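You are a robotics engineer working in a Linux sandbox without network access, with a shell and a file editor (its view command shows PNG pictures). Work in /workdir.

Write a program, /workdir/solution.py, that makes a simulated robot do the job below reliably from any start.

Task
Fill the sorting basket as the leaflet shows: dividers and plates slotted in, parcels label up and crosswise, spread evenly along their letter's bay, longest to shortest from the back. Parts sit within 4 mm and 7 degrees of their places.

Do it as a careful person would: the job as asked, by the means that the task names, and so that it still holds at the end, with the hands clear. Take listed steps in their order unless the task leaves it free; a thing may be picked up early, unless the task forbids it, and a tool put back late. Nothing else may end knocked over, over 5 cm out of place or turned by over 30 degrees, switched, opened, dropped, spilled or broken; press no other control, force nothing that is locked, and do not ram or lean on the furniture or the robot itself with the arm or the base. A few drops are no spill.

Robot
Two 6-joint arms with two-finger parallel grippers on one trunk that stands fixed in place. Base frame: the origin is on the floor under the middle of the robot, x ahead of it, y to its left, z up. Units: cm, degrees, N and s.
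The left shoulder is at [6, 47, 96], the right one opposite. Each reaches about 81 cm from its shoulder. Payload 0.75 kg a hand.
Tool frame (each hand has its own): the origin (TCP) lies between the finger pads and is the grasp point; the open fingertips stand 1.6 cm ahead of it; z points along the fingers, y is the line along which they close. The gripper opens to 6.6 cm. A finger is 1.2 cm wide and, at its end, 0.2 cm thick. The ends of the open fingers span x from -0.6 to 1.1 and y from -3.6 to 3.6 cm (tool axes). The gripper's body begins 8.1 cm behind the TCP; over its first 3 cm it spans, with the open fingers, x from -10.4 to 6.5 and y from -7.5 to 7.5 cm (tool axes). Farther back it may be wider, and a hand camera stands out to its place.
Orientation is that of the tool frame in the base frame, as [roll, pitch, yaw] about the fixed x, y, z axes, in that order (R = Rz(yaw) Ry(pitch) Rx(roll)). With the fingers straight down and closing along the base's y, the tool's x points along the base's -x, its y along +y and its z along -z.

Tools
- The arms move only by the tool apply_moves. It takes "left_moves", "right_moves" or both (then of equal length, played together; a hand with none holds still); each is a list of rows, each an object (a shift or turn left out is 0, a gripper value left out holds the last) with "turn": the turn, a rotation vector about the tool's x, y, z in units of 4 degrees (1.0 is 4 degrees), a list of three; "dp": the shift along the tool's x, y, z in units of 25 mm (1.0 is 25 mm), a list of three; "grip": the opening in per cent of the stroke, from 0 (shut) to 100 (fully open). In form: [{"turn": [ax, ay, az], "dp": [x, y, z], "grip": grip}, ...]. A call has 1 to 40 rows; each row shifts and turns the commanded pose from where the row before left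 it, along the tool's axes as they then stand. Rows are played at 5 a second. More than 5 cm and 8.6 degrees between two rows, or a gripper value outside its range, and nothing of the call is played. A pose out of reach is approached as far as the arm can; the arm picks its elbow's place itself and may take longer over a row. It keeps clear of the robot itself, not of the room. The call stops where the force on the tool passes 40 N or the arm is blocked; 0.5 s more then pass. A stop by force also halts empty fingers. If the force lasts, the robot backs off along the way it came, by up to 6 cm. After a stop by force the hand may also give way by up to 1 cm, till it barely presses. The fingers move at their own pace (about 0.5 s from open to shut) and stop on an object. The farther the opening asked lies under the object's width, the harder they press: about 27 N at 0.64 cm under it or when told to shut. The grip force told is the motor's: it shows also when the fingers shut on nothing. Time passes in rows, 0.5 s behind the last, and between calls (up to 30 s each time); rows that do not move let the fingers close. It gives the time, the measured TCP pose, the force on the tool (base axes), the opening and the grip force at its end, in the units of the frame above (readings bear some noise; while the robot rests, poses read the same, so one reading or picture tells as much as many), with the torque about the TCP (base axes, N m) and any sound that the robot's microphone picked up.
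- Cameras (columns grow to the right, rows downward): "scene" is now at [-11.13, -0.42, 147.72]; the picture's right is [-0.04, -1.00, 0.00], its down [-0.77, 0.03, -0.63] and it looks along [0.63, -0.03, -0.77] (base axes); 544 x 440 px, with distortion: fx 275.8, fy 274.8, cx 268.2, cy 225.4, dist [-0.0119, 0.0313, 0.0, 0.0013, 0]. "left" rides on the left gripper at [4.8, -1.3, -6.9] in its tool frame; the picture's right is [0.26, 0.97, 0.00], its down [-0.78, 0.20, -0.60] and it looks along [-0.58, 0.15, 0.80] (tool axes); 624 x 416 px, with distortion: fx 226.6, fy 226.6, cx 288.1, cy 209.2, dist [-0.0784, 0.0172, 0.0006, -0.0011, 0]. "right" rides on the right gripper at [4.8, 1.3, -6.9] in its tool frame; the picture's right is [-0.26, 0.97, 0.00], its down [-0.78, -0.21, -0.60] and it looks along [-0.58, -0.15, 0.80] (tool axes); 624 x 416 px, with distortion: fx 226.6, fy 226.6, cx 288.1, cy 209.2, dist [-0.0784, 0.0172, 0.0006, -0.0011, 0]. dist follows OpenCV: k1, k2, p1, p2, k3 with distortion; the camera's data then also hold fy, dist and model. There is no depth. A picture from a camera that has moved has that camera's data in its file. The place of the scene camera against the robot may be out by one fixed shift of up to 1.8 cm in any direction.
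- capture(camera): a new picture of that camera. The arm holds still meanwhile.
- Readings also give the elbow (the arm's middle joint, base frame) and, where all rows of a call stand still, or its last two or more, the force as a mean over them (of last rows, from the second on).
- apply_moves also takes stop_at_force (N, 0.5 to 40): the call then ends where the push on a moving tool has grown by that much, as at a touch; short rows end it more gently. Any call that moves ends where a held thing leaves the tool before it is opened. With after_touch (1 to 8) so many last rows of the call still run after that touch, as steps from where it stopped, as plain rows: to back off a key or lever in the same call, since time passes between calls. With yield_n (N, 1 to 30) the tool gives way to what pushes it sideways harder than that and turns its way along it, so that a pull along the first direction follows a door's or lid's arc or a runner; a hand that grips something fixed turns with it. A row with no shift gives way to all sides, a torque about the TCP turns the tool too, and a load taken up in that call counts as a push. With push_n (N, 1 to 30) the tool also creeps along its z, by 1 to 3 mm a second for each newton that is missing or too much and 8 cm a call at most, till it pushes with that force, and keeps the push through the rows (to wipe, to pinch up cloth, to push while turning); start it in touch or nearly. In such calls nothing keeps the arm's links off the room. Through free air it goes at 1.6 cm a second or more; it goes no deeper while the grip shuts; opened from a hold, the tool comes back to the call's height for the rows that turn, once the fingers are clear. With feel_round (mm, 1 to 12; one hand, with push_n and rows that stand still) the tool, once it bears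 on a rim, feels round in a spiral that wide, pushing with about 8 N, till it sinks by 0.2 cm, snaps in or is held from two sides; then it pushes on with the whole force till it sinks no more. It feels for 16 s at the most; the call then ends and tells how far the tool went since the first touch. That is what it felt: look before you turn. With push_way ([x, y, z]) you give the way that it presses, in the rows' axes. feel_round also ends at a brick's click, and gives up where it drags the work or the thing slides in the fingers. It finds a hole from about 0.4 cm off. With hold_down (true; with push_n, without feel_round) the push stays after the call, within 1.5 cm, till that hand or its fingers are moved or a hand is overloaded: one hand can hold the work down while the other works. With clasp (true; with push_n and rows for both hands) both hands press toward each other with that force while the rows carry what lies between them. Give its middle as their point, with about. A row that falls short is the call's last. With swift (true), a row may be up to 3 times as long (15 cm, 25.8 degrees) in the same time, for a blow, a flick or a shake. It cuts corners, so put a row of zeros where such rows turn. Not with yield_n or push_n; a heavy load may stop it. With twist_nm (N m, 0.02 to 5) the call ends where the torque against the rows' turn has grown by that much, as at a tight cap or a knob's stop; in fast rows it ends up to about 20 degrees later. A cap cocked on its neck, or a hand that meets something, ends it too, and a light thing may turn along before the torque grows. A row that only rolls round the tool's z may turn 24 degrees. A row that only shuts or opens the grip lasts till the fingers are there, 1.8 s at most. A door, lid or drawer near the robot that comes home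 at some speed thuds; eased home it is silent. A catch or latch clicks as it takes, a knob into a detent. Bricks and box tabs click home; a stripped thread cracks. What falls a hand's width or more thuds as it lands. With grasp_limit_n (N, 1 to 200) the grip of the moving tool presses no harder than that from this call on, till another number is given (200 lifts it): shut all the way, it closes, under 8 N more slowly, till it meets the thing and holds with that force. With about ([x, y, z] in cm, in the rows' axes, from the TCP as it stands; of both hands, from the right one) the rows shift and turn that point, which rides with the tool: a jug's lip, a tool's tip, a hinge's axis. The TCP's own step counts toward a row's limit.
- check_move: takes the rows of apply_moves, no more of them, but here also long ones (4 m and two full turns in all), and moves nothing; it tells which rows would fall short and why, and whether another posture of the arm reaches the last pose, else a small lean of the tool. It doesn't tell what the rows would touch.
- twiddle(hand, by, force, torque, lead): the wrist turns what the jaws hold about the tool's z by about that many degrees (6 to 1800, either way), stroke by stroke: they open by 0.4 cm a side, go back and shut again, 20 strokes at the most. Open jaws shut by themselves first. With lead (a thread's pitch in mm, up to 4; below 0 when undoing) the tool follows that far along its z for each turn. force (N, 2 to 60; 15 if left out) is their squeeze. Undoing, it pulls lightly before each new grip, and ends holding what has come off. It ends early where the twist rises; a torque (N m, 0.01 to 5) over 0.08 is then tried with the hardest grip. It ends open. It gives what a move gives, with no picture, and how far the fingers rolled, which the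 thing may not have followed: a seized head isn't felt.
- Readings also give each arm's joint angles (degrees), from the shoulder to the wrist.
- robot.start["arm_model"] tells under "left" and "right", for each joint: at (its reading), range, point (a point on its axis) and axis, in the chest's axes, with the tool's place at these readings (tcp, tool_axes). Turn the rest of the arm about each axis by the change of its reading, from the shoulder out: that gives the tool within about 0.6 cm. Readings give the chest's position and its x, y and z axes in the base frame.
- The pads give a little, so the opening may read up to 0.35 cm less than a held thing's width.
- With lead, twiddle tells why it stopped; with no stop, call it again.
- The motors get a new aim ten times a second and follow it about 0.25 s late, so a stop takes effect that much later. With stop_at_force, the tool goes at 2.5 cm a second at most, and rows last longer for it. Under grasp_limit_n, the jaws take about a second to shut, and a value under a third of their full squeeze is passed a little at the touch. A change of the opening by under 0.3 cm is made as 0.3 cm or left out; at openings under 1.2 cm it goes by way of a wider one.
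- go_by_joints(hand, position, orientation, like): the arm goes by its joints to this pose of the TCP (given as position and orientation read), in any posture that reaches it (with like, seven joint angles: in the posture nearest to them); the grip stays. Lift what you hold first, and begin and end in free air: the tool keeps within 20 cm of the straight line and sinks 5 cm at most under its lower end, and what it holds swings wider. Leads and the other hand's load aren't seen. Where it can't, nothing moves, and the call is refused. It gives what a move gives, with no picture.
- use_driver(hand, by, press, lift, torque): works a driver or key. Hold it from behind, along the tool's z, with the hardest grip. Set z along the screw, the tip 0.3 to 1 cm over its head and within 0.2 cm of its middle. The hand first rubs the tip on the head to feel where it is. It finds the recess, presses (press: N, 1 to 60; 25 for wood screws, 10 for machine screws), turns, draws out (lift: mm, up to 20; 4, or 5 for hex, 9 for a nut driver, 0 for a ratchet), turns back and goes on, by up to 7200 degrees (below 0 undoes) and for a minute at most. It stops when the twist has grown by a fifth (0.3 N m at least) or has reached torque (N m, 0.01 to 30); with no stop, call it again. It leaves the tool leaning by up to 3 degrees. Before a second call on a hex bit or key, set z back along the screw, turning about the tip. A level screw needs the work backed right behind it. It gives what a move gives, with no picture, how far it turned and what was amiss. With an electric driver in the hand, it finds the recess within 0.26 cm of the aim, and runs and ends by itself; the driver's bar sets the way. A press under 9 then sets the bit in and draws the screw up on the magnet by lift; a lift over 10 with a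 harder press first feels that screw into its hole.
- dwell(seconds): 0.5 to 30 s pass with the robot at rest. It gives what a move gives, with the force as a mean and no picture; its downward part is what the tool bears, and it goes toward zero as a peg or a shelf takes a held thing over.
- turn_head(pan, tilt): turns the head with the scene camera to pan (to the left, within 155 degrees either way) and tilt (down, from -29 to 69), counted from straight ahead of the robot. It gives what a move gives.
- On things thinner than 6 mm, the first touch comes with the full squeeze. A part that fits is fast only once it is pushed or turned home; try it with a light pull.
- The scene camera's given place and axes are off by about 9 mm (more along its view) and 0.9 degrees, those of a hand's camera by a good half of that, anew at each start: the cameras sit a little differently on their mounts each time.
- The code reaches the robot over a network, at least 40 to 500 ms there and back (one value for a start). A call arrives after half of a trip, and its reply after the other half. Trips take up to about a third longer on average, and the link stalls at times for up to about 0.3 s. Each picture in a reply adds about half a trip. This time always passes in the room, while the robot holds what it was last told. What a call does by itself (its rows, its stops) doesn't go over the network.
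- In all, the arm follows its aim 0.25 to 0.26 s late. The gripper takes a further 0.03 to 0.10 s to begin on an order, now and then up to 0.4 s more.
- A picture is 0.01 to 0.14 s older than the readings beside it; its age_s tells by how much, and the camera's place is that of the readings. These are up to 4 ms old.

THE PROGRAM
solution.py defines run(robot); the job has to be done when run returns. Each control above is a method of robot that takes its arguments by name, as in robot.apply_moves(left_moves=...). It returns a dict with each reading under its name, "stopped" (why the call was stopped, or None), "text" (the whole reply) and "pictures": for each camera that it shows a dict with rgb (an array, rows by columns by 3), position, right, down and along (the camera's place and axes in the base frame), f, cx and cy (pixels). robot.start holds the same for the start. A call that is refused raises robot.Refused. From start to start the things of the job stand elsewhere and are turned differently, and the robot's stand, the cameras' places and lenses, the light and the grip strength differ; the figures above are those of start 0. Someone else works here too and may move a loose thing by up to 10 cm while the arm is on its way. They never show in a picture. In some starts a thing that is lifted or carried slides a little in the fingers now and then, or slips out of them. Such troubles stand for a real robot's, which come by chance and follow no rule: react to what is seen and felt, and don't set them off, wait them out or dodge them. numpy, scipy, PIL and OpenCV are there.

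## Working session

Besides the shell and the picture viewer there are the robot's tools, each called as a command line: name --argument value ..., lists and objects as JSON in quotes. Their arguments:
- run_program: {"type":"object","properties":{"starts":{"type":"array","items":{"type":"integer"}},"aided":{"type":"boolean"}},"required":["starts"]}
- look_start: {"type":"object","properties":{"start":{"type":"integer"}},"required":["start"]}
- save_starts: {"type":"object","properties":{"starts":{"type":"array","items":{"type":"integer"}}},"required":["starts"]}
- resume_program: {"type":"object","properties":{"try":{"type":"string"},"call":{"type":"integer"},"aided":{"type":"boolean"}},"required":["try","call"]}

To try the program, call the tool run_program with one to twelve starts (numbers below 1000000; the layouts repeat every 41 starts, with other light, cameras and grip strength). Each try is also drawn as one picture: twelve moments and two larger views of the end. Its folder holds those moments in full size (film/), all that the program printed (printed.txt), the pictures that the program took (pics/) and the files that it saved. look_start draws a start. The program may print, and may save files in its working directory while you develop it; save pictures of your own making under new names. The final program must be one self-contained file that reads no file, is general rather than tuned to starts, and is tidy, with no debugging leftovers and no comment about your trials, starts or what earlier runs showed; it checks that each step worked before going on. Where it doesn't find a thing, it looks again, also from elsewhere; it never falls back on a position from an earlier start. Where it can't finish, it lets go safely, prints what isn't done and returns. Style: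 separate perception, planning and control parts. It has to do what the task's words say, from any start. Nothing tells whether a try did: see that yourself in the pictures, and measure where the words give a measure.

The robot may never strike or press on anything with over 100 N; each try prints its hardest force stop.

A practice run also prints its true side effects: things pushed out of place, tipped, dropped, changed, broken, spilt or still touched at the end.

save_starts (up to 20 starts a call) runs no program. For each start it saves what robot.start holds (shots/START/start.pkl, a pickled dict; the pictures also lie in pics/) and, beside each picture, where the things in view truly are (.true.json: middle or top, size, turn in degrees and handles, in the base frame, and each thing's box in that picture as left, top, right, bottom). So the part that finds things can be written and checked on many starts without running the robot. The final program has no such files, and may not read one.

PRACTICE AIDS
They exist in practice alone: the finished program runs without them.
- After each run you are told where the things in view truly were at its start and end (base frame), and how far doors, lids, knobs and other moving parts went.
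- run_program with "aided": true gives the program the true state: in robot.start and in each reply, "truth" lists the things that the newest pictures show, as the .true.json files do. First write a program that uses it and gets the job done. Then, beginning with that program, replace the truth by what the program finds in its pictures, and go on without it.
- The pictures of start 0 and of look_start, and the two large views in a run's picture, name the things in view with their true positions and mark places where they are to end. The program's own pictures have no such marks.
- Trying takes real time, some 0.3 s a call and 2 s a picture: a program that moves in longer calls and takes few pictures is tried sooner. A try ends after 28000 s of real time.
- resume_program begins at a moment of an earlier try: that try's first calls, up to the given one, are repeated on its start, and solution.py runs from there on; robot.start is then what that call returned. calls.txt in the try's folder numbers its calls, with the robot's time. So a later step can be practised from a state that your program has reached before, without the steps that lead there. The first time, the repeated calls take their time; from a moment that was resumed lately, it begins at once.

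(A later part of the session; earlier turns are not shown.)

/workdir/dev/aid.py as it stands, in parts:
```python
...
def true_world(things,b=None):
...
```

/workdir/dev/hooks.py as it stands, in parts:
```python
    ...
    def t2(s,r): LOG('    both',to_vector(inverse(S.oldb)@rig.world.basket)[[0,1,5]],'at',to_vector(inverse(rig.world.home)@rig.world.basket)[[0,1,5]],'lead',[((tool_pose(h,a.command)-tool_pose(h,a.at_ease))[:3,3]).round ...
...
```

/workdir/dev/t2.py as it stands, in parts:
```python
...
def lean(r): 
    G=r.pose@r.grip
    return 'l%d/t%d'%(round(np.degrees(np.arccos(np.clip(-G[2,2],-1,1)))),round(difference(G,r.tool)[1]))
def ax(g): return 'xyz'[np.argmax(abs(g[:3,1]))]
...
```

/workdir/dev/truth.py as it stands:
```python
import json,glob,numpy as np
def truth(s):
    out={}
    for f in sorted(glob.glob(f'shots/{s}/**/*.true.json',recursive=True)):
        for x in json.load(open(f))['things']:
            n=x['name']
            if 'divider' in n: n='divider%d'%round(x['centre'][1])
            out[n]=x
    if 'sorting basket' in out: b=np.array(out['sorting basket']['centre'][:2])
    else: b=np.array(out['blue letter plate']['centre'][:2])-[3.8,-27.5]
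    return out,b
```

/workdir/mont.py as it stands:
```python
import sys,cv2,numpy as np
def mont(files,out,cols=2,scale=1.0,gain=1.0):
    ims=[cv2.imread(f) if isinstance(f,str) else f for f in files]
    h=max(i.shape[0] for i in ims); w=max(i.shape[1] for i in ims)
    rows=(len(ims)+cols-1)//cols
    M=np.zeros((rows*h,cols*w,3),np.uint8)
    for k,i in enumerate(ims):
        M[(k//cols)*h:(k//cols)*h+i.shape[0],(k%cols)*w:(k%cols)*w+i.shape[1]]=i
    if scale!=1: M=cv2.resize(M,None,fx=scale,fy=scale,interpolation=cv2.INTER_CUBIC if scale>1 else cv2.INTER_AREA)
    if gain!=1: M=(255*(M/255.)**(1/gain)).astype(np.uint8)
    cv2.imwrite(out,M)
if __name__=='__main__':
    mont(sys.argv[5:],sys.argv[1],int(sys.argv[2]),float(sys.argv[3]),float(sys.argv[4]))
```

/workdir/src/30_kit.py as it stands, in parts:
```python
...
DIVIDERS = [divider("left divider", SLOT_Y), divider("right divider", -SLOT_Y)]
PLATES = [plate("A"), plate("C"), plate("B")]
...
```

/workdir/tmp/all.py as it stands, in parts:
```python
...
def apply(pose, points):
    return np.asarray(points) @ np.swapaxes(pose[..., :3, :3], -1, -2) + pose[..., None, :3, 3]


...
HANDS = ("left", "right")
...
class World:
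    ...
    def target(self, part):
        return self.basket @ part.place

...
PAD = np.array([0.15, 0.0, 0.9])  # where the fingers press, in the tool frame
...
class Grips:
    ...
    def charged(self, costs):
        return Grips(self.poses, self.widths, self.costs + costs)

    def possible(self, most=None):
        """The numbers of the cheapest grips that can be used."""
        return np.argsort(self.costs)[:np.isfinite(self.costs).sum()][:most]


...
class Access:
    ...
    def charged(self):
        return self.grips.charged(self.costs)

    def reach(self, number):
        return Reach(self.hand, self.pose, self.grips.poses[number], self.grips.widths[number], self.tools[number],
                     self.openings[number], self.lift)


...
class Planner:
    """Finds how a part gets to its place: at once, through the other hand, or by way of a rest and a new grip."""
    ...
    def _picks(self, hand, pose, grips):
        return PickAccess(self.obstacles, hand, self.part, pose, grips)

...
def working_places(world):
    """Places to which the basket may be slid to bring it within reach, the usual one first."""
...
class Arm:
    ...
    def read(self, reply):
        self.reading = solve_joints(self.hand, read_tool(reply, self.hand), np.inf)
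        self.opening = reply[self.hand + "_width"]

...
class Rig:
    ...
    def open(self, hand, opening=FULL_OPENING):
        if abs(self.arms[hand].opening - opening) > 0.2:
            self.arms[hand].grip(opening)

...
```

```bash
cd /workdir && cat src/63_eyes.py src/30_kit.py src/35_world.py
```

```text
# ======================================================================================================================
# Control: where to look
# ======================================================================================================================

class Eyes:
    """Takes the cameras to what has to be seen, and enters what they show in the world."""

    SURVEY = {"left": ((-11, 29), (-11, 41), (1, 41), (1, 29), (13, 29), (13, 41)),
              "right": ((-11, -28), (-8, -38), (8, -38), (2, -27), (12, -27))}  # on the board

    def __init__(self, rig):
        self.rig = rig
        self.tints = {}
        self.scene_error = np.eye(4)
        self.vouched_for = set()  # parts that have just been seen well

    @property
    def world(self):
        return self.rig.world

    def picture(self, hand):
        view = View(self.rig.robot.capture(camera=hand)["pictures"][hand], hand, self.rig.arms[hand].opening)
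        view.board_tint = self.tints.get(hand)
        return self.rig.calibration.correct(view)

    def overview(self):
        return View(self.rig.robot.capture(camera="scene")["pictures"]["scene"])

    def look_at(self, point, hands=HANDS, earlier=(), lowest=0.0):
        """A near and steep picture of a point, from another side than the earlier ones, or None."""
        choices = []
        for hand in hands:
            options = self.rig.viewpoints(hand, point, (22, 26, 31), lowest)
            costs = 0.2 * options.distance + 0.002 * options.tilt ** 2
            for view in earlier:
                costs = costs + 8 * ramp(options.sight @ unit(point - view.pose[:3, 3]), 0.85, 1.0)
            choices.append((costs.min(initial=np.inf) + 3 * self.rig.parked(hand), hand, options, costs))
        for _, hand, options, costs in sorted(choices, key=lambda choice: choice[0]):
            if self.rig.go_to_view(hand, options, costs):
                return self.picture(hand)
        return None

    # The basket

    def find_basket(self):
        """Finds the basket, and learns from its floor where the hands and their cameras truly are."""
        rig, rough = self.rig, spot_basket(View(self.rig.robot.start["pictures"]["scene"]))
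        for pan, tilt in ((0, 50), (15, 45), (-15, 45), (0, 60)):
            if rough is None:
                rig.robot.turn_head(pan=pan, tilt=tilt)
                rough = spot_basket(self.overview())
        if rough is None:
            raise Trouble("the basket is not to be seen")
        rig.world = World(rough)
        rig.park(*HANDS)
        for hand in HANDS:
            rig.open(hand)
        if self.study_floor(7, doubt=5.0, lowest=BASKET_FLOOR + 18) < 4:
            raise Trouble("a hand's camera does not make out the basket's floor")
        for hand in 2 * HANDS:
            basket = rig.calibration.add_fingers(hand)
            if basket is not None:
                self.world.basket = basket
        self.world.home = self.world.basket
        self.scene_error = self.world.basket @ inverse(rough)

    def study_floor(self, count, doubt, lowest=0.0):
        """Refines the calibration by looks at the basket's floor. Tells how many were good for the worse hand."""
        self.rig.calibration.new_basket_place(self.world.basket)
        return min([self._study_floor(hand, count, doubt, lowest) for hand in sorted(HANDS, key=self.rig.parked)])

    def _study_floor(self, hand, count, doubt, lowest):
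        calibration, good = self.rig.calibration, 0
        tried = [sighting.view.joints for sighting, _ in calibration.sightings if sighting.view.hand == hand]
        spots = itertools.cycle(((0, 0), (4, 8), (4, -8), (-4, 6), (-4, -6)))
        for spot in itertools.islice(spots, 2 * count + 2):
            options = self.rig.viewpoints(hand, (self.world.basket @ shift(*spot))[:3, 3], (22, 26, 30, 35), lowest)
            novelty = np.min([np.linalg.norm((options.joints - joints) * [2, 1.5, 1, 1, 1, 0.5], axis=1)
                              for joints in tried] + [np.full(len(options.joints), 90.0)], axis=0)
            if not self.rig.go_to_view(hand, options, 0.3 * options.distance + 0.002 * options.tilt ** 2 - 0.1 * novelty):
                continue
            view = self.picture(hand)
            tried.append(view.joints)
            sighting = sight_floor(view, self.world.basket, doubt if good < 3 else 1.5)
            basket = calibration.add(sighting) if sighting and sighting.certain else None
            if basket is not None:
                self.world.move_basket(basket)
                good += 1
                if good == count:
                    break
        return good

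    def track_basket(self, view, **options):
        """Corrects the basket's pose from a view. Tells whether the view showed it."""
        basket = sight_basket(view, self.world.basket, **options)
        if basket is not None:
            self.world.move_basket(basket)
        return basket is not None

    def track_basket_by_both(self):
        """Corrects the basket's pose by the mean of what both hands' cameras show."""
        poses = [sight_basket(self.picture(hand), self.world.basket, doubt=0.5, trust=6.0) for hand in HANDS]
        if poses := [pose for pose in poses if pose is not None]:
            self.world.move_basket(levelled(np.mean(poses, axis=0), BASKET_FLOOR))

    def relocate_basket(self):
        """Finds the basket anew, first from afar and then from near by. Gives the last view."""
        self.rig.park(*HANDS)
        rough, views = spot_basket(self.overview()), []
        if rough is not None and not alike(self.scene_error @ rough, self.world.basket, 2.0, 6.0):
            self.world.move_basket(self.scene_error @ rough)
        for spot in ((0, 0), (-5, 0), (-3, 11), (-3, -11), (4, 11), (4, -11)):
            if view := self.look_at((self.world.basket @ shift(*spot))[:3, 3], earlier=views):
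                views.append(view)
                if self.track_basket(view, trust=0.0):
                    return view
        if not (views and self.track_basket(views[0])):
            raise Trouble("the basket's floor is not to be seen")
        return views[0]

    # Parts at rest

    def missing(self):
        held = [held.part for held in self.rig.held.values() if held]
        return [part for part in PARTS if part not in self.world.poses and part not in held]

    def survey(self):
        """Finds the parts on the board on both sides of the basket."""
        world, zones = self.world, []
        for hand in sorted(HANDS, key=self.rig.parked):
            points = apply(world.board, [(x, y, 3.0) for x, y in self.SURVEY[hand]])
            views = list(filter(None, (self.look_at(point, [hand], lowest=BOARD_TOP + 15) for point in points)))
            if not views:
                raise Trouble(f"the {hand} hand's camera does not get to see the board")
            self.tints[hand] = board_tint(views, world)
            for view in views:
                view.board_tint = self.tints[hand]
            zones.append(Zone(views, (world.board @ shift(0, 34 * SIDE[hand]))[:3, 3], 26.0))
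        find_parts(zones, PARTS, world)
        world.add_stands()
        world.sort_dividers()

    def search(self, part, near):
        """Looks for a part round a point, and then all over the table. Tells whether it is found."""
        spots = apply(self.world.board, np.column_stack(grid((-12, 2, 16, 28), range(-49, 50, 14), (0,))))
        spots = spots[self.world.on_table(spots)]
        spots = spots[np.argsort(np.linalg.norm((spots - near)[:, :2], axis=1))]
        return self._find_at(part, near, 3) or any(self._find_at(part, spot, 2) for spot in spots)

    def _find_at(self, part, spot, looks):
        spot, views = np.r_[spot[:2], self.world.ground(spot) + 3.0], []
        while len(views) < looks and (view := self.look_at(spot, earlier=views)):
            views.append(view)
        if views:
            find_parts([Zone(views, spot, 12.0)], self.missing(), self.world)
        if part in self.world.poses:
            self.vouched_for.add(part)
        return part in self.world.poses

    def confirm(self, part, hand):
        """Corrects the pose of the part under a hand. Tells whether it is there, and else takes a better look."""
        view, vouched_for = self.picture(hand), part in self.vouched_for
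        self.vouched_for.discard(part)
        if self.world.in_basket(self.world.poses[part]):
            self.track_basket(view)
        pose = refit_resting(view, part, self.world)
        if pose is not None:
            self.world.poses[part] = pose
        elif not vouched_for:
            self.measure(part)
            self.vouched_for |= {part} & self.world.poses.keys()
        return pose is not None or vouched_for

    def measure(self, part, view=None):
        """Measures where a part lies, in a view or in better ones. Forgets it if it is gone. Gives the last view."""
        world, views = self.world, []
        for looks in range(3):
            if looks or not view:
                view = self.look_at(world.poses[part][:3, 3], earlier=views) or view
                views += [view] if view else []
            if view and (not world.in_basket(world.poses[part]) or self.track_basket(view) or looks == 2):
                pose = refit_resting(view, part, world)
                if pose is not None:
                    world.settle(part, pose)
                    return view
        world.forget(part)
        return view

    # Parts in the hand

    def check_grip(self, hand, looker=None):
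        """Corrects what is known of how a hand holds its part. Gives the picture."""
        held, tool, view = self.rig.held[hand], self.rig.arms[hand].tool, self.picture(looker or hand)
        pose = refit_held(view, held.part, tool @ inverse(held.grip), tool)
        if pose is not None:
            held.grip = inverse(pose) @ tool
        return view


# ======================================================================================================================
# Model of the kit
#
# The basket frame lies on the middle of the basket's floor, with x to its back and y to its left. The frame of a part
# lies in its middle: x along its length, y across it, z up, so that a parcel's letter stands upright toward +y.
# ======================================================================================================================

TABLE_TOP, BOARD_TOP, BASKET_FLOOR = 75.0, 75.8, 76.2
BOARD_HALF, LIP_HALF, BASKET_ON_BOARD = np.array([19.0, 44.0]), np.array([0.5, 44.0, 1.5]), 1.2
LEAFLET_FOOT, LEAFLET_SIDE, LEAFLET_SLOPE, LEAFLET_TOP = 23.0, 8.0, 1.8, 103.0  # from the middle of the board
TABLE_FRONT, TABLE_SIDE = -20.5, 58.0  # from the middle of the board
FLOOR_HALF, RIM_HALF, RIM_TOP = np.array([12.3, 16.3]), np.array([15.7, 19.6]), 10.7
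RIM_PINCH, RIM_WIDTH = (-14.9, 9.7), 1.4  # x and z at which the front rim is held, and its width
SLOT_Y, RIB_TOP = 5.57, 5.75
POCKET_X, POCKET_TOP, POCKET_FLOOR = 15.05, 12.4, 10.85
BAY_Y = {"A": 11.17, "B": 0.0, "C": -11.17}
HOLE_STEP = np.array([0.78, 0.39])
# The strokes of the letters, for a height of 1.
LETTERS = {"A": [[(-0.38, -0.48), (0, 0.5), (0.4, -0.5)], [(-0.25, -0.18), (0.28, -0.2)]],
           "B": [[(0.13, 0.03), (0.26, 0.21), (0.18, 0.44), (-0.37, 0.48), (-0.37, -0.47), (0.06, -0.51), (0.3, -0.33),
                  (0.32, -0.15), (0.13, 0.03), (-0.37, 0.04)]],
           "C": [[(0.3, 0.38), (0.07, 0.5), (-0.21, 0.4), (-0.38, 0.1), (-0.28, -0.32), (-0.06, -0.5), (0.17, -0.49),
                  (0.3, -0.39)]]}


@dataclass(eq=False)
class Part:
    name: str
    kind: str
    size: np.ndarray
    place: np.ndarray  # in the basket frame
    letter: str = ""
    letter_height: float = 0.0
    label_skew: float = 0.0


def divider(name, y):
    return Part(name, "divider", np.array([27.2, 0.4, 7.8]), flat_pose(0, y, 3.9, 0))


def plate(letter):
    place = flat_pose(POCKET_X, BAY_Y[letter], POCKET_FLOOR + 2.75, -90)
    return Part(f"plate {letter}", "plate", np.array([4.0, 0.4, 5.5]), place, letter)


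def parcel(name, letter, x, size, *label):
    place = flat_pose(x, BAY_Y[letter], size[2] / 2, -90)
    return Part(f"{name} parcel", "parcel", np.array(size), place, letter, *label)


# What the leaflet shows, in the order of its steps.
DIVIDERS = [divider("left divider", SLOT_Y), divider("right divider", -SLOT_Y)]
PLATES = [plate("A"), plate("C"), plate("B")]
PARCELS = [parcel("thick", "A", 8.68, (8.9, 4.9, 4.0), 2.01, -2.0),
           parcel("flat", "A", 1.68, (7.7, 4.1, 1.9), 1.97, 0.0),
           parcel("tiny", "A", -9.48, (4.7, 2.9, 1.8), 1.52, 1.7),
           parcel("roll", "A", -4.3, (6.5, 3.0, 2.4), 1.57, 0.0),
           parcel("long", "B", 7.9, (9.1, 4.5, 3.0), 2.2, 0.0),
           parcel("short", "B", -0.03, (6.9, 3.9, 2.6), 2.2, 1.0),
           parcel("slim", "B", -7.9, (5.5, 2.9, 2.0), 1.66, 0.0),
           parcel("wide", "C", 7.98, (8.5, 5.3, 2.6), 2.07, -1.1),
           parcel("square", "C", -0.12, (6.1, 4.9, 3.2), 2.11, 0.0),
           parcel("stubby", "C", -8.03, (4.9, 3.3, 2.8), 1.84, 1.1)]
PARTS = DIVIDERS + PLATES + PARCELS


FLIPS = np.array([np.eye(4), turn("z", 180), turn("x", 180), turn("y", 180)])  # a box looks the same after these


def turned_like(pose, model):
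    """Of the two ways round in which a divider or a plate looks the same, the one that is nearer to a model."""
    return pose if pose[:3, 0] @ model[:3, 0] > 0 else pose @ FLIPS[1]


def is_hole(index):
    """Whether the basket's floor has a hole at these (row, half column) numbers; its middle has a blank patch."""
    row, column = np.moveaxis(index, -1, 0)
    blank = (row >= -2) & (row <= 3) & (column >= -12) & (column <= 14)
    return (abs(row) <= 14) & (abs(column) <= 38) & ((row + column) % 2 == 0) & ~blank


def basket_height(x, y):
    """The height of the basket over its floor at places in its frame, and not a number beside it."""
    corner = 1.5
    beyond = np.hypot(np.maximum(abs(x) - FLOOR_HALF[0] + corner, 0), np.maximum(abs(y) - FLOOR_HALF[1] + corner, 0))
    height = np.interp(beyond - corner, [0, 1.7, 2.0, 3.45], [0, 8.9, RIM_TOP, RIM_TOP], right=np.nan)
    height = np.where((abs(x) < 5.4) & (height > 10), 11.3, height)
    height = np.where((abs(x) > 11.6) & (abs(abs(y) - SLOT_Y) < 0.5), np.maximum(height, RIB_TOP), height)
    pocket = (abs(x - POCKET_X) < 0.6) & (abs(wrap(y, BAY_Y["A"])) < 2.35) & (abs(y) < 15)
    return np.where(pocket, POCKET_TOP, height)


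def rounded_outline(half, radius, z):
    """Points round a level rectangle with round corners."""
    angle = np.radians(np.linspace(0, 90, 4))
    quarter = np.column_stack([half[0] - radius + radius * np.cos(angle), half[1] - radius + radius * np.sin(angle)])
    flat = np.vstack([quarter * signs for signs in ((1, 1), (-1, 1), (-1, -1), (1, -1))])
    return np.column_stack([flat, np.full(len(flat), z)])


BASKET_SHAPE = np.vstack([rounded_outline(RIM_HALF, 4.0, RIM_TOP - 0.2), rounded_outline(FLOOR_HALF + 0.2, 1.5, -0.4)])
# Points on the outer edge of the rim, beside the corners, handles and pockets, each with its outward direction.
RIM_EDGE = np.array([(-15.55, y, 10.45, -1, 0, 0) for y in np.arange(-15, 15.1, 1.25)]
                    + [(15.55, side * y, 10.45, 1, 0, 0) for side in (1, -1) for y in (3.5, 4.5, 5.5, 6.5, 7.5, 15)]
                    + [(end * x, side * 19.33, 10.45, 0, side, 0) for side in (1, -1) for end in (1, -1)
                       for x in (6.5, 7.5, 8.5, 9.5, 10.5, 11.5)])


def shape_of(part):
    """Points whose hull is the part."""
    half = part.size / 2
    if part.kind == "parcel":
        return np.vstack([rounded_outline(half - inset, 0.45 - inset, sign * (half[2] - drop))
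                          for inset, drop in ((0.0, 0.45), (0.13, 0.13), (0.4, 0.0)) for sign in (-1, 1)])
    corners = box_corners(half)
    if part.kind == "divider":
        corners[corners[:, 2] < 0, 0] *= 0.89
    return corners


def label_half(parcel):
    return np.array([min(4.1, parcel.size[0] - 1.85), parcel.size[1] - 0.65]) / 2


def stand_of(part, pose):
    """The wooden stand that holds a divider or a plate at first, as a pose and half its size."""
    half = np.array([11.0, 1.1, 1.0]) if part.kind == "divider" else np.array([2.5, 1.0, 0.7])
    return levelled(pose, BOARD_TOP + half[2]), half


class World:
    """What is known of the room: where the basket stands and where each part lies."""

    def __init__(self, basket):
        self.home = self.basket = basket
        self.poses = {}  # of the parts that are at rest
        self.last_seen = {}  # the points at which parts went missing
        self.stands = []  # each as a pose and half its size

    @property
    def board(self):
        return self.home @ shift(-BASKET_ON_BOARD, 0, BOARD_TOP - BASKET_FLOOR)

    def target(self, part):
        return self.basket @ part.place

    def in_basket(self, pose):
        return (abs((inverse(self.basket) @ pose)[:2, 3]) < RIM_HALF).all()

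    def move_basket(self, basket):
        """The basket has moved with all that is in it."""
        for part, pose in self.poses.items():
            if self.in_basket(pose):
                self.poses[part] = basket @ inverse(self.basket) @ pose
        self.basket = basket

    def forget(self, part):
        self.last_seen[part] = self.poses.pop(part)[:3, 3]

    def settle(self, part, pose):
        """Enters a measured pose. A slot holds a divider or a plate more exactly than pictures can tell."""
        slots = [self.target(each) for each in PARTS if each.kind == part.kind != "parcel"]
        self.poses[part] = next((slot for slot in slots if alike(turned_like(pose, slot), slot, 0.45, 5.0)), pose)

    def add_stands(self):
        self.stands = [stand_of(part, pose) for part, pose in self.poses.items()
                       if part.kind != "parcel" and pose[2, 2] > 0.7]

    def sort_dividers(self):
        """The dividers are alike, so the one that lies farther to the left is taken for the left one."""
        poses = [self.poses.pop(part) for part in DIVIDERS if part in self.poses]
        self.poses.update(zip(DIVIDERS, sorted(poses, key=lambda pose: -pose[1, 3])))

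    def with_basket(self, basket):
        """The world as it would be with the basket at another place."""
        world = copy.copy(self)
        world.poses = dict(self.poses)
        world.move_basket(basket)
        return world

    @staticmethod
    def _local(frame, places):
        return np.moveaxis((places[..., :2] - frame[:2, 3]) @ frame[:2, :2], -1, 0)

    def ground(self, places):
        """The height of the table, the board or the basket's floor at these places."""
        height = np.full(places.shape[:-1], TABLE_TOP)
        for frame, half in ((self.board, BOARD_HALF), (self.basket, FLOOR_HALF)):
            x, y = self._local(frame, places)
            height = np.where((abs(x) < half[0]) & (abs(y) < half[1]), frame[2, 3], height)
        return height

    def on_table(self, places):
        x, y = self._local(self.board, places)
        return (x > TABLE_FRONT) & (abs(y) < TABLE_SIDE) & ((x < LEAFLET_FOOT) | (y < LEAFLET_SIDE))

    def fixtures(self, places):
        """The height of the basket's walls, the leaflet and the robot's own stand, and 0 elsewhere."""
        wall = np.nan_to_num(basket_height(*self._local(self.basket, places)))
        x, y = self._local(self.board, places)
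        leaflet = np.minimum(TABLE_TOP + (x - LEAFLET_FOOT) * LEAFLET_SLOPE, LEAFLET_TOP)
        shoulder = np.hypot(places[..., 0] - SHOULDER["left"][0], abs(places[..., 1]) - SHOULDER["left"][1])
        return np.max([(wall > 0) * (BASKET_FLOOR + wall), (x > LEAFLET_FOOT) * (y > LEAFLET_SIDE) * leaflet,
                       (places[..., 0] < PLATFORM_FRONT) * PLATFORM_TOP, (shoulder < 11) * 104.0], axis=0)

    def is_free(self, point, without=()):
        return all(box_distance(apply(inverse(pose), [point]), -part.size / 2, part.size / 2) > 0.5
                   for part, pose in self.poses.items() if part not in without)

    def in_place(self, part, length, angle):
        return part in self.poses and alike(self.poses[part], self.target(part), length, angle)

    def boxes(self, without=None):
        """The board's lip and the parts at rest, each as a pose and half its size."""
        lip = (self.board @ shift(BOARD_HALF[0], 0, LIP_HALF[2]), LIP_HALF)
        return [lip] + [(pose, part.size / 2) for part, pose in self.poses.items() if part is not without]


class Relief:
    """The room as a map of heights."""

    CELL, CORNER, CELLS = 0.25, np.array([5.0, -72.0]), np.array([400, 576])

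    def __init__(self, world, without=None, more_boxes=(), sink_ground=0.0):
        places = self.CORNER + self.CELL * (np.moveaxis(np.indices(self.CELLS), 0, -1) + 0.5)
        self.heights = np.maximum(world.ground(places) - sink_ground, world.fixtures(places)).astype(np.float32)
        for pose, half in [*world.boxes(without), *more_boxes]:
            corners = apply(pose, box_corners(half))
            cells = (corners[:, 1::-1] - self.CORNER[::-1]) / self.CELL - 0.5
            top = cv2.fillConvexPoly(np.zeros_like(self.heights), cv2.convexHull(np.round(8 * cells).astype(np.int32)),
                                     float(corners[:, 2].max()), shift=3)
            self.heights = np.maximum(self.heights, top)

    def at(self, points):
        cells = np.clip(((points[..., :2] - self.CORNER) / self.CELL).astype(int), 0, self.CELLS - 1)
        return self.heights[cells[..., 0], cells[..., 1]]
```

```bash
cd /workdir && cat dev/t2.py dev/aid.py dev/hooks.py dev/mk.sh dev/e10.py; cat src/50_routes.py
```

```text
exec(open('/workdir/dev/lib.py').read())
def lean(r): 
    G=r.pose@r.grip
    return 'l%d/t%d'%(round(np.degrees(np.arccos(np.clip(-G[2,2],-1,1)))),round(difference(G,r.tool)[1]))
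def ax(g): return 'xyz'[np.argmax(abs(g[:3,1]))]
def sim(s,kinds,limit):
    T,b=truth(s);w=true_world(T.values(),b);out=[]
    if b[0]>43: w.basket=working_places(w)[0]
    t0=time.time()
    for p in PARTS:
        if p not in w.poses: continue
        if p.kind[:2] not in kinds: w.poses[p]=w.target(p);continue
        txt=p.name.split()[0 if p.kind!='plate' else 1]+':';c0=None
        try:
            for it in range(4):
                r,c=Planner(w,p,w.target(p)).from_rest(w.poses[p])
                if c>30:
                    c2,pl=best_working_place(w,p)
                    if c2<c-5: w.move_basket(pl);txt+=' SLIDE%s'%np.round((pl-w.home)[:2,3]);c0=99
                    r,c=Planner(w,p,w.target(p)).from_rest(w.poses[p])
                if not r: raise Trouble()
                c0=c0 or c;P=Planner(w,p,w.target(p));h,g,wd=r.hand,r.grip,r.width
                txt+=' %.0f %s%s(%s)'%(c,h[0],ax(g),lean(r))
                for k in range(3):
                    st=P.from_hand(h,g,wd)
                    if st is None: raise Trouble()
                    if isinstance(st,Handover): h,g,wd=st.hand,st.grip,st.width;txt+='>>%s%s'%(h[0],ax(g))
                    else: break
                w.poses[p]=st.pose;done=difference(st.pose,w.target(p))[0]<.01
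                txt+='->%s(%s)'%('T' if done else 'R%d,%d'%tuple(st.pose[:2,3]),lean(st))
                if done: break
        except Trouble as e:
            txt+=' FAIL';w.poses[p]=w.target(p);c0=99
        if c0>limit: out.append(txt)
    print(s,b,'%.0fs'%(time.time()-t0),' | '.join(out),flush=True)
if __name__=='__main__':
    for s in map(int,sys.argv[3:]): sim(s,sys.argv[1],float(sys.argv[2]))

# ---- dev: truth helpers
BY_NAME={p.name:p for p in PARTS};BY_NAME.update({'blue letter plate':PLATES[0],'green letter plate':PLATES[2],'yellow letter plate':PLATES[1]})
def true_pose(t):
    if 'divider' in t['name']: return flat_pose(*t['centre'],wrap(t['yaw']+90,180))
    return flat_pose(*t['centre'],t['yaw'])@turn('x',180 if t.get('tilt',0)>135 else 0)
def true_world(things,b=None):
    things=list(things)
    for t in things:
        if t['name']=='sorting basket': b=t['centre'][:2]
    w=World(flat_pose(*b,BASKET_FLOOR,0))
    D=sorted([t for t in things if 'divider' in t['name']],key=lambda t:-t['centre'][1])
    for p,t in list(zip(DIVIDERS,D))+[(BY_NAME[t['name']],t) for t in things if t['name'] in BY_NAME]:
        w.poses[p]=true_pose(t)
        if p.kind!='parcel': w.stands.append(stand_of(p,w.poses[p]))
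    return w
def gauge(home,b): return home@inverse(flat_pose(b[0],b[1],BASKET_FLOOR,0))
def guarded(f):
    def run(robot):
        try: f(robot)
        except Exception: LOG(traceback.format_exc()[-1500:])
    return run
def seed_world(S,w):
    T=S.truth;b=T['sorting basket']['centre'][:2];S.G=gauge(w.home,b);tw=true_world(T.values(),b)
    w.poses={p:S.G@q for p,q in tw.poses.items()};w.stands=[(S.G@q,h) for q,h in tw.stands]
def truth_for(S,part,near):
    c=[t for t in S.truth.values() if (BY_NAME.get(t['name']) is part) or (part.kind=='divider' and 'divider' in t['name'])]
    if not c: return None
    return min(c,key=lambda t:np.linalg.norm(apply(S.G,[t['centre']])[0]-near[:3,3]))
def truth_error(S,part,pose,fresh=True):
    t=truth_for(S,part,pose)
    if t is None or (fresh and not any(t is x for x in S.last.get('truth',[]))): return 'unseen'
    p=S.G@true_pose(t)
    return 'truth-est %s yaw %.0f tilt %s (est tilt %.0f)'%((p-pose)[:3,3],wrap(yaw_of(p)-yaw_of(pose)),t.get('tilt'),np.degrees(np.arccos(np.clip(pose[2,2],-1,1))))
class TrueEyes:
    def __init__(s,rig,S): s.rig,s.S=rig,S
    def floor(s,v):
        w=s.rig.world;f=sight_floor(v,w.basket,1.5)
        if f is None: return 'no floor'
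        B=v.pose@inverse(f.camera);mid=shift(*f.middle);e=to_vector(inverse(w.basket@mid)@B@mid)
        if f.holes>80 and abs(e[:2]).max()<.4: w.move_basket(w.basket@mid@flat_pose(e[0],e[1],0,e[5])@inverse(mid))
        return 'floor %d lead %.0f %s'%(f.holes,f.lead,e)
    def confirm(s,part,hand):
        s.S.tag='confirm '+part.name;v=s.rig.picture(hand);w=s.rig.world
        p=s.S.G@true_pose(truth_for(s.S,part,w.poses[part]))
        if abs(wrap(yaw_of(p)-yaw_of(w.poses[part])))>150: p=p@turn('z',180)
        w.poses[part]=p;return p
    def check_grip(s,hand):
        h=s.rig.held[hand];s.S.tag='grip '+h.part.name;v=s.rig.picture(hand)
        LOG('  v%d grip'%(s.S.n-1),truth_error(s.S,h.part,v.tool@inverse(h.grip)),s.floor(v))
    def check_offer(s,giver):
        h=s.rig.held[giver];s.S.tag='offer '+h.part.name;v=s.rig.picture(other(giver))
        LOG('  v%d offer'%(s.S.n-1),truth_error(s.S,h.part,s.rig.arms[giver].tool@inverse(h.grip)))
    def result(s,part,hand):
        s.S.tag='result '+part.name;s.rig.open(hand);v=s.rig.picture(hand);f=s.floor(v);w=s.rig.world
        LOG('  v%d RESULT'%(s.S.n-1),truth_error(s.S,part,w.poses[part]),f)
def describe(st):
    if isinstance(st,Handover): return 'handover to %s at %s'%(st.hand,st.pose[:3,3])
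    G=st.pose@st.grip
    return '%s axis %s pad %s lean %.0f tip %.0f at %s'%(st.hand,'xyz'[np.argmax(abs(st.grip[:3,1]))],apply(st.grip,[PAD])[0],np.degrees(np.arccos(np.clip(-G[2,2],-1,1))),difference(G,st.tool)[1],st.pose[:3,3])

# ---- dev: logging hooks
_run=run
def hook(cls,name,before=None,after=None):
    f=getattr(cls,name)
    def g(self,*a,**k):
        if before: before(self,*a,**k)
        r=f(self,*a,**k)
        if after: after(self,r,*a,**k)
        return r
    setattr(cls,name,g)
def run(robot):
    S=Spy(robot);J=Job(S);S.rig=rig=J.rig;S.G=None;S.eyes=J.eyes
    def tag(t): S.tag=t
    def stamp(): return 't=%.0f real %.0f call %d v%d'%(S.t,time.time()-T0,S.calls,S.n)
    def rel(p): w=rig.world;return to_vector(inverse(w.target(p))@w.poses[p])[[0,1,2,5]] if p in w.poses else None
    def terr(p,pose):
        if S.G is None or not S.truth: return ''
        return truth_error(S,p,pose)
    def found(s,r):
        if 'sorting basket' in S.truth: S.G=gauge(rig.world.home,S.b0)
        LOG('home',rig.world.home[:2,3],yaw_of(rig.world.home),stamp())
    if 'sorting basket' in S.truth: S.b0=S.truth['sorting basket']['centre'][:2]
    hook(Eyes,'find_basket',lambda s:tag('cal'),found)
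    def surveyed(s,r):
        w=rig.world;LOG('survey',stamp(),'missing',[p.name for p in s.missing()])
        if S.G is not None:
            for p,q in w.poses.items():
                t=truth_for(S,p,q)
                if t and np.linalg.norm((S.G@true_pose(t)-q)[:3,3])>.35: LOG('   ',p.name,truth_error(S,p,q,False))
    hook(Eyes,'survey',lambda s:tag('survey'),surveyed)
    hook(Eyes,'search',lambda s,p,n:(tag('search '+p.name),LOG('  SEARCH',p.name,n,stamp())),lambda s,r,p,n:LOG('  SEARCHED',r and to_vector(rig.world.poses[p]),r and terr(p,rig.world.poses[p]),stamp()))
    def c0(s,p,h): tag('confirm '+p.name);S.old=rig.world.poses[p]
    hook(Eyes,'confirm',c0,lambda s,r,p,h:LOG('  v%d confirm'%(S.n-1),*(('moved %.2f %.0f'%difference(S.old,rig.world.poses[p]),terr(p,rig.world.poses[p])) if p in rig.world.poses else ('GONE',))))
    def g0(s,h,looker=None): tag(('offer ' if looker else 'grip ')+rig.held[h].part.name);S.old=rig.held[h].grip
    hook(Eyes,'check_grip',g0,lambda s,r,h,looker=None:LOG('  v%d %s'%(S.n-1,'offer' if looker else 'grip'),'unseen' if S.old is rig.held[h].grip else 'moved %.2f %.0f'%difference(inverse(S.old),inverse(rig.held[h].grip)),terr(rig.held[h].part,rig.arms[h].tool@inverse(rig.held[h].grip))))
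    def m0(s,p,v=None): tag('result '+p.name);S.n0=S.n
    hook(Eyes,'measure',m0,lambda s,r,p,v=None:LOG('  v%d RESULT'%(S.n-1),p.name,'+%d'%(S.n-S.n0),rel(p),terr(p,rig.world.poses[p]) if p in rig.world.poses else ''))
    def t0(s,v=None,**k): S.oldb=rig.world.basket
    def t1(s,r,v,**k):
        d=to_vector(inverse(S.oldb)@rig.world.basket)[[0,1,5]]
        if not r or abs(d[:2]).max()>.15 or S.tag=='slide': LOG('    basket',d if r else 'unseen', rig.world.basket[:2,3]-rig.world.home[:2,3],'%.2f'%yaw_of(inverse(rig.world.home)@rig.world.basket))
    hook(Eyes,'track_basket',t0,t1)
    def t2(s,r): LOG('    both',to_vector(inverse(S.oldb)@rig.world.basket)[[0,1,5]],'at',to_vector(inverse(rig.world.home)@rig.world.basket)[[0,1,5]],'lead',[((tool_pose(h,a.command)-tool_pose(h,a.at_ease))[:3,3]).round(1).tolist() for h,a in rig.arms.items()],[round(a.opening,2) for a in rig.arms.values()])
    hook(Eyes,'track_basket_by_both',t0,t2)
    hook(Handler,'drag',lambda s,p,r:LOG(' drag',describe(r)))
    hook(Eyes,'relocate_basket',lambda s:(tag('relocate'),LOG('  RELOCATE',stamp())))
    hook(Handler,'pick',lambda s,p,r:LOG(' pick',describe(r)))
    hook(Handler,'put',lambda s,r:LOG(' put',describe(r)))
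    hook(Handler,'hand_over',lambda s,g,r:LOG(' pass',describe(r)))
    hook(Handler,'_shut_on',None,lambda s,r,h,held:r or LOG('  MISS',held.width,rig.arms[h].opening))
    hook(Handler,'slide_basket',lambda s,g,t:(tag('slide'),LOG('slide to',g[:2,3]-rig.world.home[:2,3],stamp())))
    hook(SlotSearch,'failed_at',lambda s,f:LOG('  peck failed',to_vector(inverse(s.seat)@f)))
    def ins(s,r,h,seat): LOG('  seated',to_vector(inverse(seat)@rig.arms[h].tool@inverse(rig.held[h].grip)))
    hook(Handler,'_insert',None,ins)
    hook(Job,'bring',lambda s,p:LOG(p.name,stamp()))
    hook(Job,'review',lambda s:LOG('review',stamp()))
    def bo(s): LOG('  TROUBLE',stamp(),traceback.format_exc()[-400:] if 'Trouble' not in traceback.format_exc()[-300:] else '')
    hook(Handler,'back_off',bo)
    def attempt(self,action,*a,_f=Job.attempt):
        def wrapped(*a):
            try: action(*a)
            except Exception as e:
                LOG('  EXC',repr(e)[:300] if isinstance(e,Trouble) else traceback.format_exc()[-900:]);raise
        return _f(self,wrapped,*a)
    Job.attempt=attempt
    try: experiment(J,S)
    except Exception: LOG(traceback.format_exc()[-2500:])
    LOG('end',stamp(),'drags',sum(J.drags.values()));tag('end');J.eyes.overview()
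#!/bin/bash
cd /workdir; cat src/*.py dev/harness.py dev/aid.py dev/hooks.py dev/$1.py > solution.py; python3 -m py_compile solution.py
def experiment(J,S): J.run()
# ======================================================================================================================
# Planning: obstacles, routes and viewpoints
# ======================================================================================================================

class Obstacles(Relief):
    """Tells how far points are from touching anything. It knows the greatest height within each of its margins."""

    MARGINS = np.array([0.0, 0.25, 0.5, 0.75, 1.0, 1.5, 2.25, 3.0], np.float32)
    GROUND_GRACE = 0.4  # the hand may come this much nearer to the ground than to other things

    def __init__(self, world, without=None):
        super().__init__(world, without, world.stands, self.GROUND_GRACE)
        self.heights = np.stack([self._widened(margin) for margin in self.MARGINS], axis=-1)
        self.airborne = []  # functions that give the distance of points from something in the air

    def _widened(self, margin):
        steps = np.arange(-margin, margin + 0.01, self.CELL)
        return cv2.dilate(self.heights, (np.hypot(*np.meshgrid(steps, steps)) < margin + 0.05).astype(np.uint8))

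    def clearance(self, points):
        """The least clearance of each set of points."""
        gaps = points[..., 2:].astype(np.float32) - self.at(points)
        least = np.minimum(gaps.min(axis=-2), self.MARGINS).max(axis=-1)
        return np.min([least] + [distance(points).min(axis=-1) for distance in self.airborne], axis=0)


def plan_route(obstacles, hand, start, goal, points, margin=2.9):
    """Joint angles that take these points of the tool frame from the start to the goal, over all obstacles."""
    ends = obstacles.clearance(apply(tool_pose(hand, np.array([start, goal])), points))
    best, best_lack = None, np.inf
    raisings = [np.array([0, -by, bend * by, 0, -(bend - 1) * by, 0]) for by in (5, 10, 17, 26) for bend in (0, 0.6)]
    choices = itertools.product([np.zeros(6)] + raisings, repeat=2)
    for first, last in sorted(choices, key=lambda pair: -pair[0][1] - pair[1][1]):
        corners = np.array([start, *np.clip([start + first, goal + last], JOINT_LOW - 4, JOINT_HIGH + 4), goal])
        along = np.r_[0, np.cumsum(np.linalg.norm(np.diff(corners, axis=0) * JOINT_LEVER, axis=1) + 1e-6)]
        stations = np.linspace(0, along[-1], int(along[-1] / 1.2) + 2)
        path = np.column_stack([np.interp(stations, along, column) for column in corners.T])
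        wanted = np.minimum(ends[0] + 0.25 * (stations - 2).clip(0), ends[1] + 0.25 * (stations[::-1] - 2).clip(0))
        clearance = obstacles.clearance(apply(tool_pose(hand, path), points))
        lack = (np.minimum(wanted, margin) - clearance).max() + 10 * (clearance.min() < min(0.2, *ends))
        if lack < best_lack:
            best, best_lack = corners[1:], lack
        if lack < 0.3:
            break
    if best_lack > 2.0:
        raise Trouble(f"no free route for the {hand} arm")
    return best


@dataclass
class Viewpoints:
    joints: np.ndarray
    tilt: np.ndarray
    distance: np.ndarray
    sight: np.ndarray  # the direction from the camera to what it looks at


def find_viewpoints(obstacles, hand, mount, target, distances, points, lowest=0.0):
    """Postures from which the hand's camera has a free look at a target, past its own fingers."""
    tilt, azimuth, roll, distance = grid((0, 13, 26, 39, 52), range(0, 360, 30), range(0, 360, 30), distances)
    sights = shift(*target) @ turn("z", azimuth) @ turn("y", 180 - tilt) @ turn("z", roll) @ shift(z=-distance)
    tools = sights @ inverse(shift(*mount[:3, 3]) @ turn("y", -14) @ turn("x", -5 * SIDE[hand]))
    joints = solve_joints(hand, tools)
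    usable = np.nonzero((joint_room(joints) > 4) & ((tilt > 0) | (azimuth == 0)))[0]
    room = apply(tools[usable], points)
    rays = target - np.linspace(2.5, 20, 24)[:, None] * sights[usable, None, :3, 2]
    usable = usable[(obstacles.clearance(room) > 2.2) & (room[..., 2].min(axis=1, initial=np.inf) > lowest)
                    & (obstacles.clearance(rays) > 0.2)]
    return Viewpoints(joints[usable], tilt[usable], distance[usable], sights[usable, :3, 2])


def travel(joints, start):
    return np.linalg.norm((joints - start) * JOINT_LEVER, axis=-1)
```

```bash
cd /workdir && cat dev/lib.py | head -60; cat > tmp/pb.py <<'E'
exec(open('/workdir/dev/t2.py').read().split("if __name__")[0])
for s in (10,4,0):
    T,b=truth(s);w=true_world(T.values(),b)
    print(s,b,[np.round((p-w.home)[:2,3]).tolist() for p in working_places(w)])
    w.basket=working_places(w)[0]
    for p in DIVIDERS: w.poses[p]=w.target(p)
    for p in PLATES:
        P=Planner(w,p,w.target(p))
        print(' ',p.name,w.poses[p][:3,3])
        for h in HANDS:
            A=P._picks(h,w.poses[p],P.grips);c=A.charged();n=c.possible()
            print('   pick',h,len(n),[(ax(c.poses[i]),lean(A.reach(i)),apply(c.poses[i],[PAD])[0].round(1).tolist(),round(c.costs[i],1)) for i in n[:6]])
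            A=P.arrival(h);c=A.charged();n=c.possible()
            print('   arr',h,len(n),[(ax(c.poses[i]),lean(A.reach(i)),apply(c.poses[i],[PAD])[0].round(1).tolist(),round(c.costs[i],1)) for i in n[:4]])
        w.poses[p]=w.target(p)
E
python3 tmp/pb.py
```

```text
import glob,pickle,sys,time
sys.path.insert(0,'/workdir');sys.path.insert(0,'/workdir/dev')
exec(compile(''.join(open(f).read() for f in sorted(glob.glob('/workdir/src/*.py'))),'/workdir/tmp/all.py','exec'))
open('/workdir/tmp/all.py','w').write(''.join(open(f).read() for f in sorted(glob.glob('/workdir/src/*.py'))))
np.set_printoptions(precision=2,suppress=True,linewidth=220)
from mont import mont
from truth import truth
def load(f): return pickle.load(open(f,'rb'))
exec(open('/workdir/dev/aid.py').read())
def views_of(d,tag=None):
    out=[]
    for f in sorted(glob.glob(d+'/v*.pkl')):
        r=load(f);r['n']=int(f[-7:-4])
        if tag is None or r['tag'].startswith(tag): out.append(r)
    return out
def cal_of(r):
    C=Calibration.__new__(Calibration);C.sightings=[];C.baskets=[];C.fingers={}
    C.models={h:ArmModel(h,r['told_mount'][h],e if e.ndim==2 else np.array([e[:6],0*e[:6],0*e[:6],e[6:]])) for h,e in r['errors'].items()}
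    return C
def view_of(r,C=None):
    if r['cam']=='scene': return View(r['pic'])
    return (C or cal_of(r)).correct(View(r['pic'],r['cam'],r['opening'][r['cam']]))
def recal(d):
    """new-style calibration for an old run"""
    A=views_of(d);V=[r for r in A if r['tag']=='cal' and r['cam']!='scene'];last=A[len(V)+1];C=cal_of(last);C.new_basket_place(last['home'])
    for r in V:
        s=sight_floor(view_of(r,C),last['home'],1.5)
        if s and s.lead>4: C.sightings.append((s,0))
    B=C._fit()
    for h in 2*HANDS: B=C.add_fingers(h)
    return C,B
def crop_overlay(v,shapes,centre,half=70,z=4,gain=1.4,lines=()):
    c=np.round(v.project(np.array([centre],float))[0]).astype(int)
    M=np.array([[z,0,(half-c[0])*z],[0,z,(half-c[1])*z]],float)
    im=cv2.warpAffine(v.rgb[...,::-1].copy(),M,(2*half*z,2*half*z),flags=cv2.INTER_CUBIC);im=(255*(im/255.)**(1/gain)).astype(np.uint8)
    for pts,col in shapes:
        p=v.project(outline_samples(v,pts,120)[0])@M[:,:2].T+M[:,2];cv2.polylines(im,[np.round(p).astype(np.int32)],True,col,1,cv2.LINE_AA)
    for pts,col in lines:
        for p in v.project(pts)@M[:,:2].T+M[:,2]: cv2.circle(im,tuple(np.round(p).astype(int)),1,col,-1)
    return im
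PART={p.name:p for p in PARTS}
def held_of(r):
    for h in HANDS:
        if r['held'][h]: n,g,w=r['held'][h];return h,PART[n],r['tools'][h]@inverse(g)
def state(r):
    """view and world as they were at a saved picture"""
    v=view_of(r);w=World(r['home']);w.basket=r['basket'];w.poses={PART[n]:q for n,q in r['poses'].items()};w.stands=r['stands']
    if r['cam']!='scene': v.board_tint=r['tints'].get(r['cam'])
    return v,w
def rec(d,n): return load('/workdir/runs/%s/v%03d.pkl'%(d,n))
def overlay(v,w,gain=1.3,extra=()):
    im=(255*(v.rgb[...,::-1]/255.)**(1/gain)).astype(np.uint8).copy()
    for p,q in list(w.poses.items())+list(extra):
        if (apply(inverse(v.pose),apply(q,shape_of(p)))[:,2]>1).all():
            cv2.polylines(im,[np.round(v.project(outline_samples(v,apply(q,shape_of(p)),120)[0])).astype(np.int32)],True,(0,255,255),1,cv2.LINE_AA)
    return im
def tile(ims,cols,out='/workdir/tmp/m.png',scale=1):
    h=max(i.shape[0] for i in ims);w=max(i.shape[1] for i in ims)
    ims=[np.pad(i,((0,h-i.shape[0]),(0,w-i.shape[1]),(0,0))) for i in ims]+[np.zeros((h,w,3),np.uint8)]*(-len(ims)%cols)
    cv2.imwrite(out,cv2.resize(np.vstack([np.hstack(ims[i:i+cols]) for i in range(0,len(ims),cols)]),None,fx=scale,fy=scale,interpolation=cv2.INTER_AREA))
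10 [56.2  6. ] [[-13.0, -2.0], [-15.0, -4.0], [-15.0, -2.0], [-15.0, 0.0], [-15.0, 2.0], [-15.0, 4.0], [-13.0, -4.0], [-13.0, -2.0], [-13.0, 0.0], [-13.0, 2.0], [-13.0, 4.0], [-8.0, -4.0], [-8.0, -2.0], [-8.0, 0.0], [-8.0, 2.0], [-8.0, 4.0]]
  plate A [ 60.  -21.5  78.5]
   pick left 0 []
   arr left 94 [('y', 'l40/t0', [0.0, 0.0, 1.3], np.float64(0.8)), ('y', 'l40/t0', [0.0, 0.0, 1.3], np.float64(0.8)), ('y', 'l30/t0', [0.0, 0.0, 1.3], np.float64(0.9)), ('y', 'l30/t0', [0.0, 0.0, 1.3], np.float64(1.0))]
   pick right 74 [('y', 'l20/t0', [0.0, 0.0, 1.3], np.float64(0.5)), ('y', 'l20/t0', [0.0, 0.0, 1.3], np.float64(0.5)), ('y', 'l10/t0', [0.0, 0.0, 1.3], np.float64(0.6)), ('y', 'l30/t0', [0.0, 0.0, 1.3], np.float64(0.7)), ('y', 'l30/t0', [0.0, 0.0, 1.3], np.float64(0.7)), ('y', 'l10/t0', [0.0, 0.0, 1.3], np.float64(0.7))]
   arr right 0 []
  plate C [ 64.5 -21.5  78.5]
   pick left 0 []
   arr left 0 []
   pick right 5 [('x', 'l20/t0', [-0.0, 0.0, 1.5], np.float64(2.1)), ('x', 'l20/t0', [0.0, 0.0, 1.5], np.float64(2.1)), ('x', 'l20/t0', [-0.0, 0.0, 0.3], np.float64(2.4)), ('x', 'l20/t0', [0.0, 0.0, 0.3], np.float64(2.5)), ('x', 'l30/t0', [0.0, 0.0, 1.5], np.float64(4.9))]
   arr right 60 [('y', 'l50/t0', [0.0, 0.0, 1.3], np.float64(1.0)), ('y', 'l50/t0', [0.0, 0.0, 1.3], np.float64(1.1)), ('y', 'l60/t0', [0.0, 0.0, 1.3], np.float64(1.2)), ('y', 'l60/t0', [0.0, 0.0, 1.3], np.float64(1.2))]
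  plate B [ 69.  -21.5  78.5]
   pick left 0 []
   arr left 15 [('x', 'l50/t0', [0.0, 0.0, 1.5], np.float64(2.5)), ('x', 'l50/t0', [0.0, 0.0, 1.5], np.float64(2.5)), ('x', 'l60/t0', [-0.0, 0.0, 1.5], np.float64(2.7)), ('x', 'l60/t0', [-0.0, 0.0, 1.5], np.float64(2.7))]
   pick right 8 [('x', 'l40/t0', [0.0, 0.0, 1.5], np.float64(2.4)), ('x', 'l40/t0', [0.0, 0.0, 1.5], np.float64(2.4)), ('x', 'l30/t0', [-0.0, 0.0, 1.5], np.float64(2.8)), ('x', 'l40/t0', [0.0, 0.0, 0.3], np.float64(2.8)), ('x', 'l30/t0', [0.0, 0.0, 1.5], np.float64(2.9)), ('x', 'l40/t0', [0.0, 0.0, 0.3], np.float64(2.9))]
   arr right 0 []
4 [61.2  1. ] [[-13.0, -2.0], [-15.0, -4.0], [-15.0, -2.0], [-15.0, 0.0], [-15.0, 2.0], [-15.0, 4.0], [-13.0, -4.0], [-13.0, -2.0], [-13.0, 0.0], [-13.0, 2.0], [-13.0, 4.0], [-8.0, -4.0], [-8.0, -2.0], [-8.0, 0.0], [-8.0, 2.0], [-8.0, 4.0]]
  plate A [ 65.  -26.5  78.5]
   pick left 0 []
   arr left 18 [('x', 'l50/t0', [0.0, 0.0, 1.5], np.float64(2.5)), ('x', 'l50/t0', [0.0, 0.0, 1.5], np.float64(2.5)), ('x', 'l60/t0', [-0.0, 0.0, 1.5], np.float64(2.7)), ('x', 'l60/t0', [-0.0, 0.0, 1.5], np.float64(2.7))]
   pick right 0 []
   arr right 0 []
  plate C [ 69.5 -26.5  78.5]
   pick left 0 []
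   arr left 0 []
   pick right 1 [('x', 'l30/t0', [0.0, 0.0, 1.5], np.float64(5.1))]
   arr right 29 [('x', 'l40/t0', [0.0, 0.0, 1.5], np.float64(2.3)), ('x', 'l40/t0', [0.0, 0.0, 1.5], np.float64(2.3)), ('x', 'l50/t0', [0.0, 0.0, 1.5], np.float64(2.5)), ('x', 'l50/t0', [0.0, 0.0, 1.5], np.float64(2.5))]
  plate B [ 74.  -26.5  78.5]
   pick left 0 []
   arr left 0 []
   pick right 4 [('x', 'l40/t0', [0.0, 0.0, 1.5], np.float64(3.2)), ('x', 'l40/t0', [0.0, 0.0, 1.5], np.float64(3.3)), ('x', 'l40/t0', [0.0, 0.0, 0.3], np.float64(3.8)), ('x', 'l40/t0', [0.0, 0.0, 0.3], np.float64(3.9))]
   arr right 2 [('x', 'l70/t0', [-0.0, 0.0, 1.5], np.float64(4.3)), ('x', 'l70/t0', [-0.0, 0.0, 1.5], np.float64(4.3))]
0 [56.2  1. ] [[-13.0, -2.0], [-15.0, -4.0], [-15.0, -2.0], [-15.0, 0.0], [-15.0, 2.0], [-15.0, 4.0], [-13.0, -4.0], [-13.0, -2.0], [-13.0, 0.0], [-13.0, 2.0], [-13.0, 4.0], [-8.0, -4.0], [-8.0, -2.0], [-8.0, 0.0], [-8.0, 2.0], [-8.0, 4.0]]
  plate A [ 60.  -26.5  78.5]
   pick left 0 []
   arr left 75 [('y', 'l50/t0', [0.0, 0.0, 1.3], np.float64(1.0)), ('y', 'l50/t0', [0.0, 0.0, 1.3], np.float64(1.0)), ('y', 'l40/t0', [0.0, 0.0, 1.3], np.float64(1.2)), ('y', 'l60/t0', [0.0, 0.0, 1.3], np.float64(1.2))]
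   pick right 92 [('y', 'l0/t0', [0.0, 0.0, 1.3], np.float64(0.2)), ('y', 'l10/t0', [0.0, 0.0, 1.3], np.float64(0.2)), ('y', 'l0/t0', [0.0, 0.0, 1.3], np.float64(0.2)), ('y', 'l10/t0', [0.0, 0.0, 1.3], np.float64(0.2)), ('y', 'l20/t0', [0.0, 0.0, 1.3], np.float64(0.4)), ('y', 'l20/t0', [0.0, 0.0, 1.3], np.float64(0.4))]
   arr right 0 []
  plate C [ 64.5 -26.5  78.5]
   pick left 0 []
   arr left 0 []
   pick right 23 [('x', 'l20/t0', [-0.0, 0.0, 1.5], np.float64(1.9)), ('x', 'l20/t0', [0.0, 0.0, 1.5], np.float64(1.9)), ('y', 'l30/t0', [0.0, 0.0, 1.3], np.float64(2.0)), ('y', 'l30/t0', [0.0, 0.0, 1.3], np.float64(2.0)), ('x', 'l10/t0', [0.0, 0.0, 1.5], np.float64(2.2)), ('x', 'l20/t0', [0.0, 0.0, 0.3], np.float64(2.2))]
   arr right 81 [('y', 'l40/t0', [0.0, 0.0, 1.3], np.float64(0.8)), ('y', 'l40/t0', [0.0, 0.0, 1.3], np.float64(0.8)), ('y', 'l50/t0', [0.0, 0.0, 1.3], np.float64(1.0)), ('y', 'l50/t0', [0.0, 0.0, 1.3], np.float64(1.0))]
  plate B [ 69.  -26.5  78.5]
   pick left 0 []
   arr left 8 [('x', 'l70/t0', [-0.0, 0.0, 1.5], np.float64(3.4)), ('x', 'l70/t0', [-0.0, 0.0, 1.5], np.float64(3.4)), ('x', 'l60/t0', [-0.0, 0.0, 1.5], np.float64(3.7)), ('x', 'l70/t0', [-0.0, 0.0, 0.3], np.float64(3.8))]
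   pick right 10 [('x', 'l30/t0', [-0.0, 0.0, 1.5], np.float64(2.2)), ('x', 'l30/t0', [0.0, 0.0, 1.5], np.float64(2.2)), ('x', 'l40/t0', [0.0, 0.0, 1.5], np.float64(2.3)), ('x', 'l40/t0', [0.0, 0.0, 1.5], np.float64(2.3)), ('x', 'l30/t0', [-0.0, 0.0, 0.3], np.float64(2.6)), ('x', 'l40/t0', [0.0, 0.0, 0.3], np.float64(2.6))]
   arr right 10 [('x', 'l60/t0', [-0.0, 0.0, 1.5], np.float64(2.8)), ('x', 'l60/t0', [-0.0, 0.0, 1.5], np.float64(2.8)), ('x', 'l70/t0', [-0.0, 0.0, 1.5], np.float64(3.0)), ('x', 'l70/t0', [-0.0, 0.0, 1.5], np.float64(3.0))]
```

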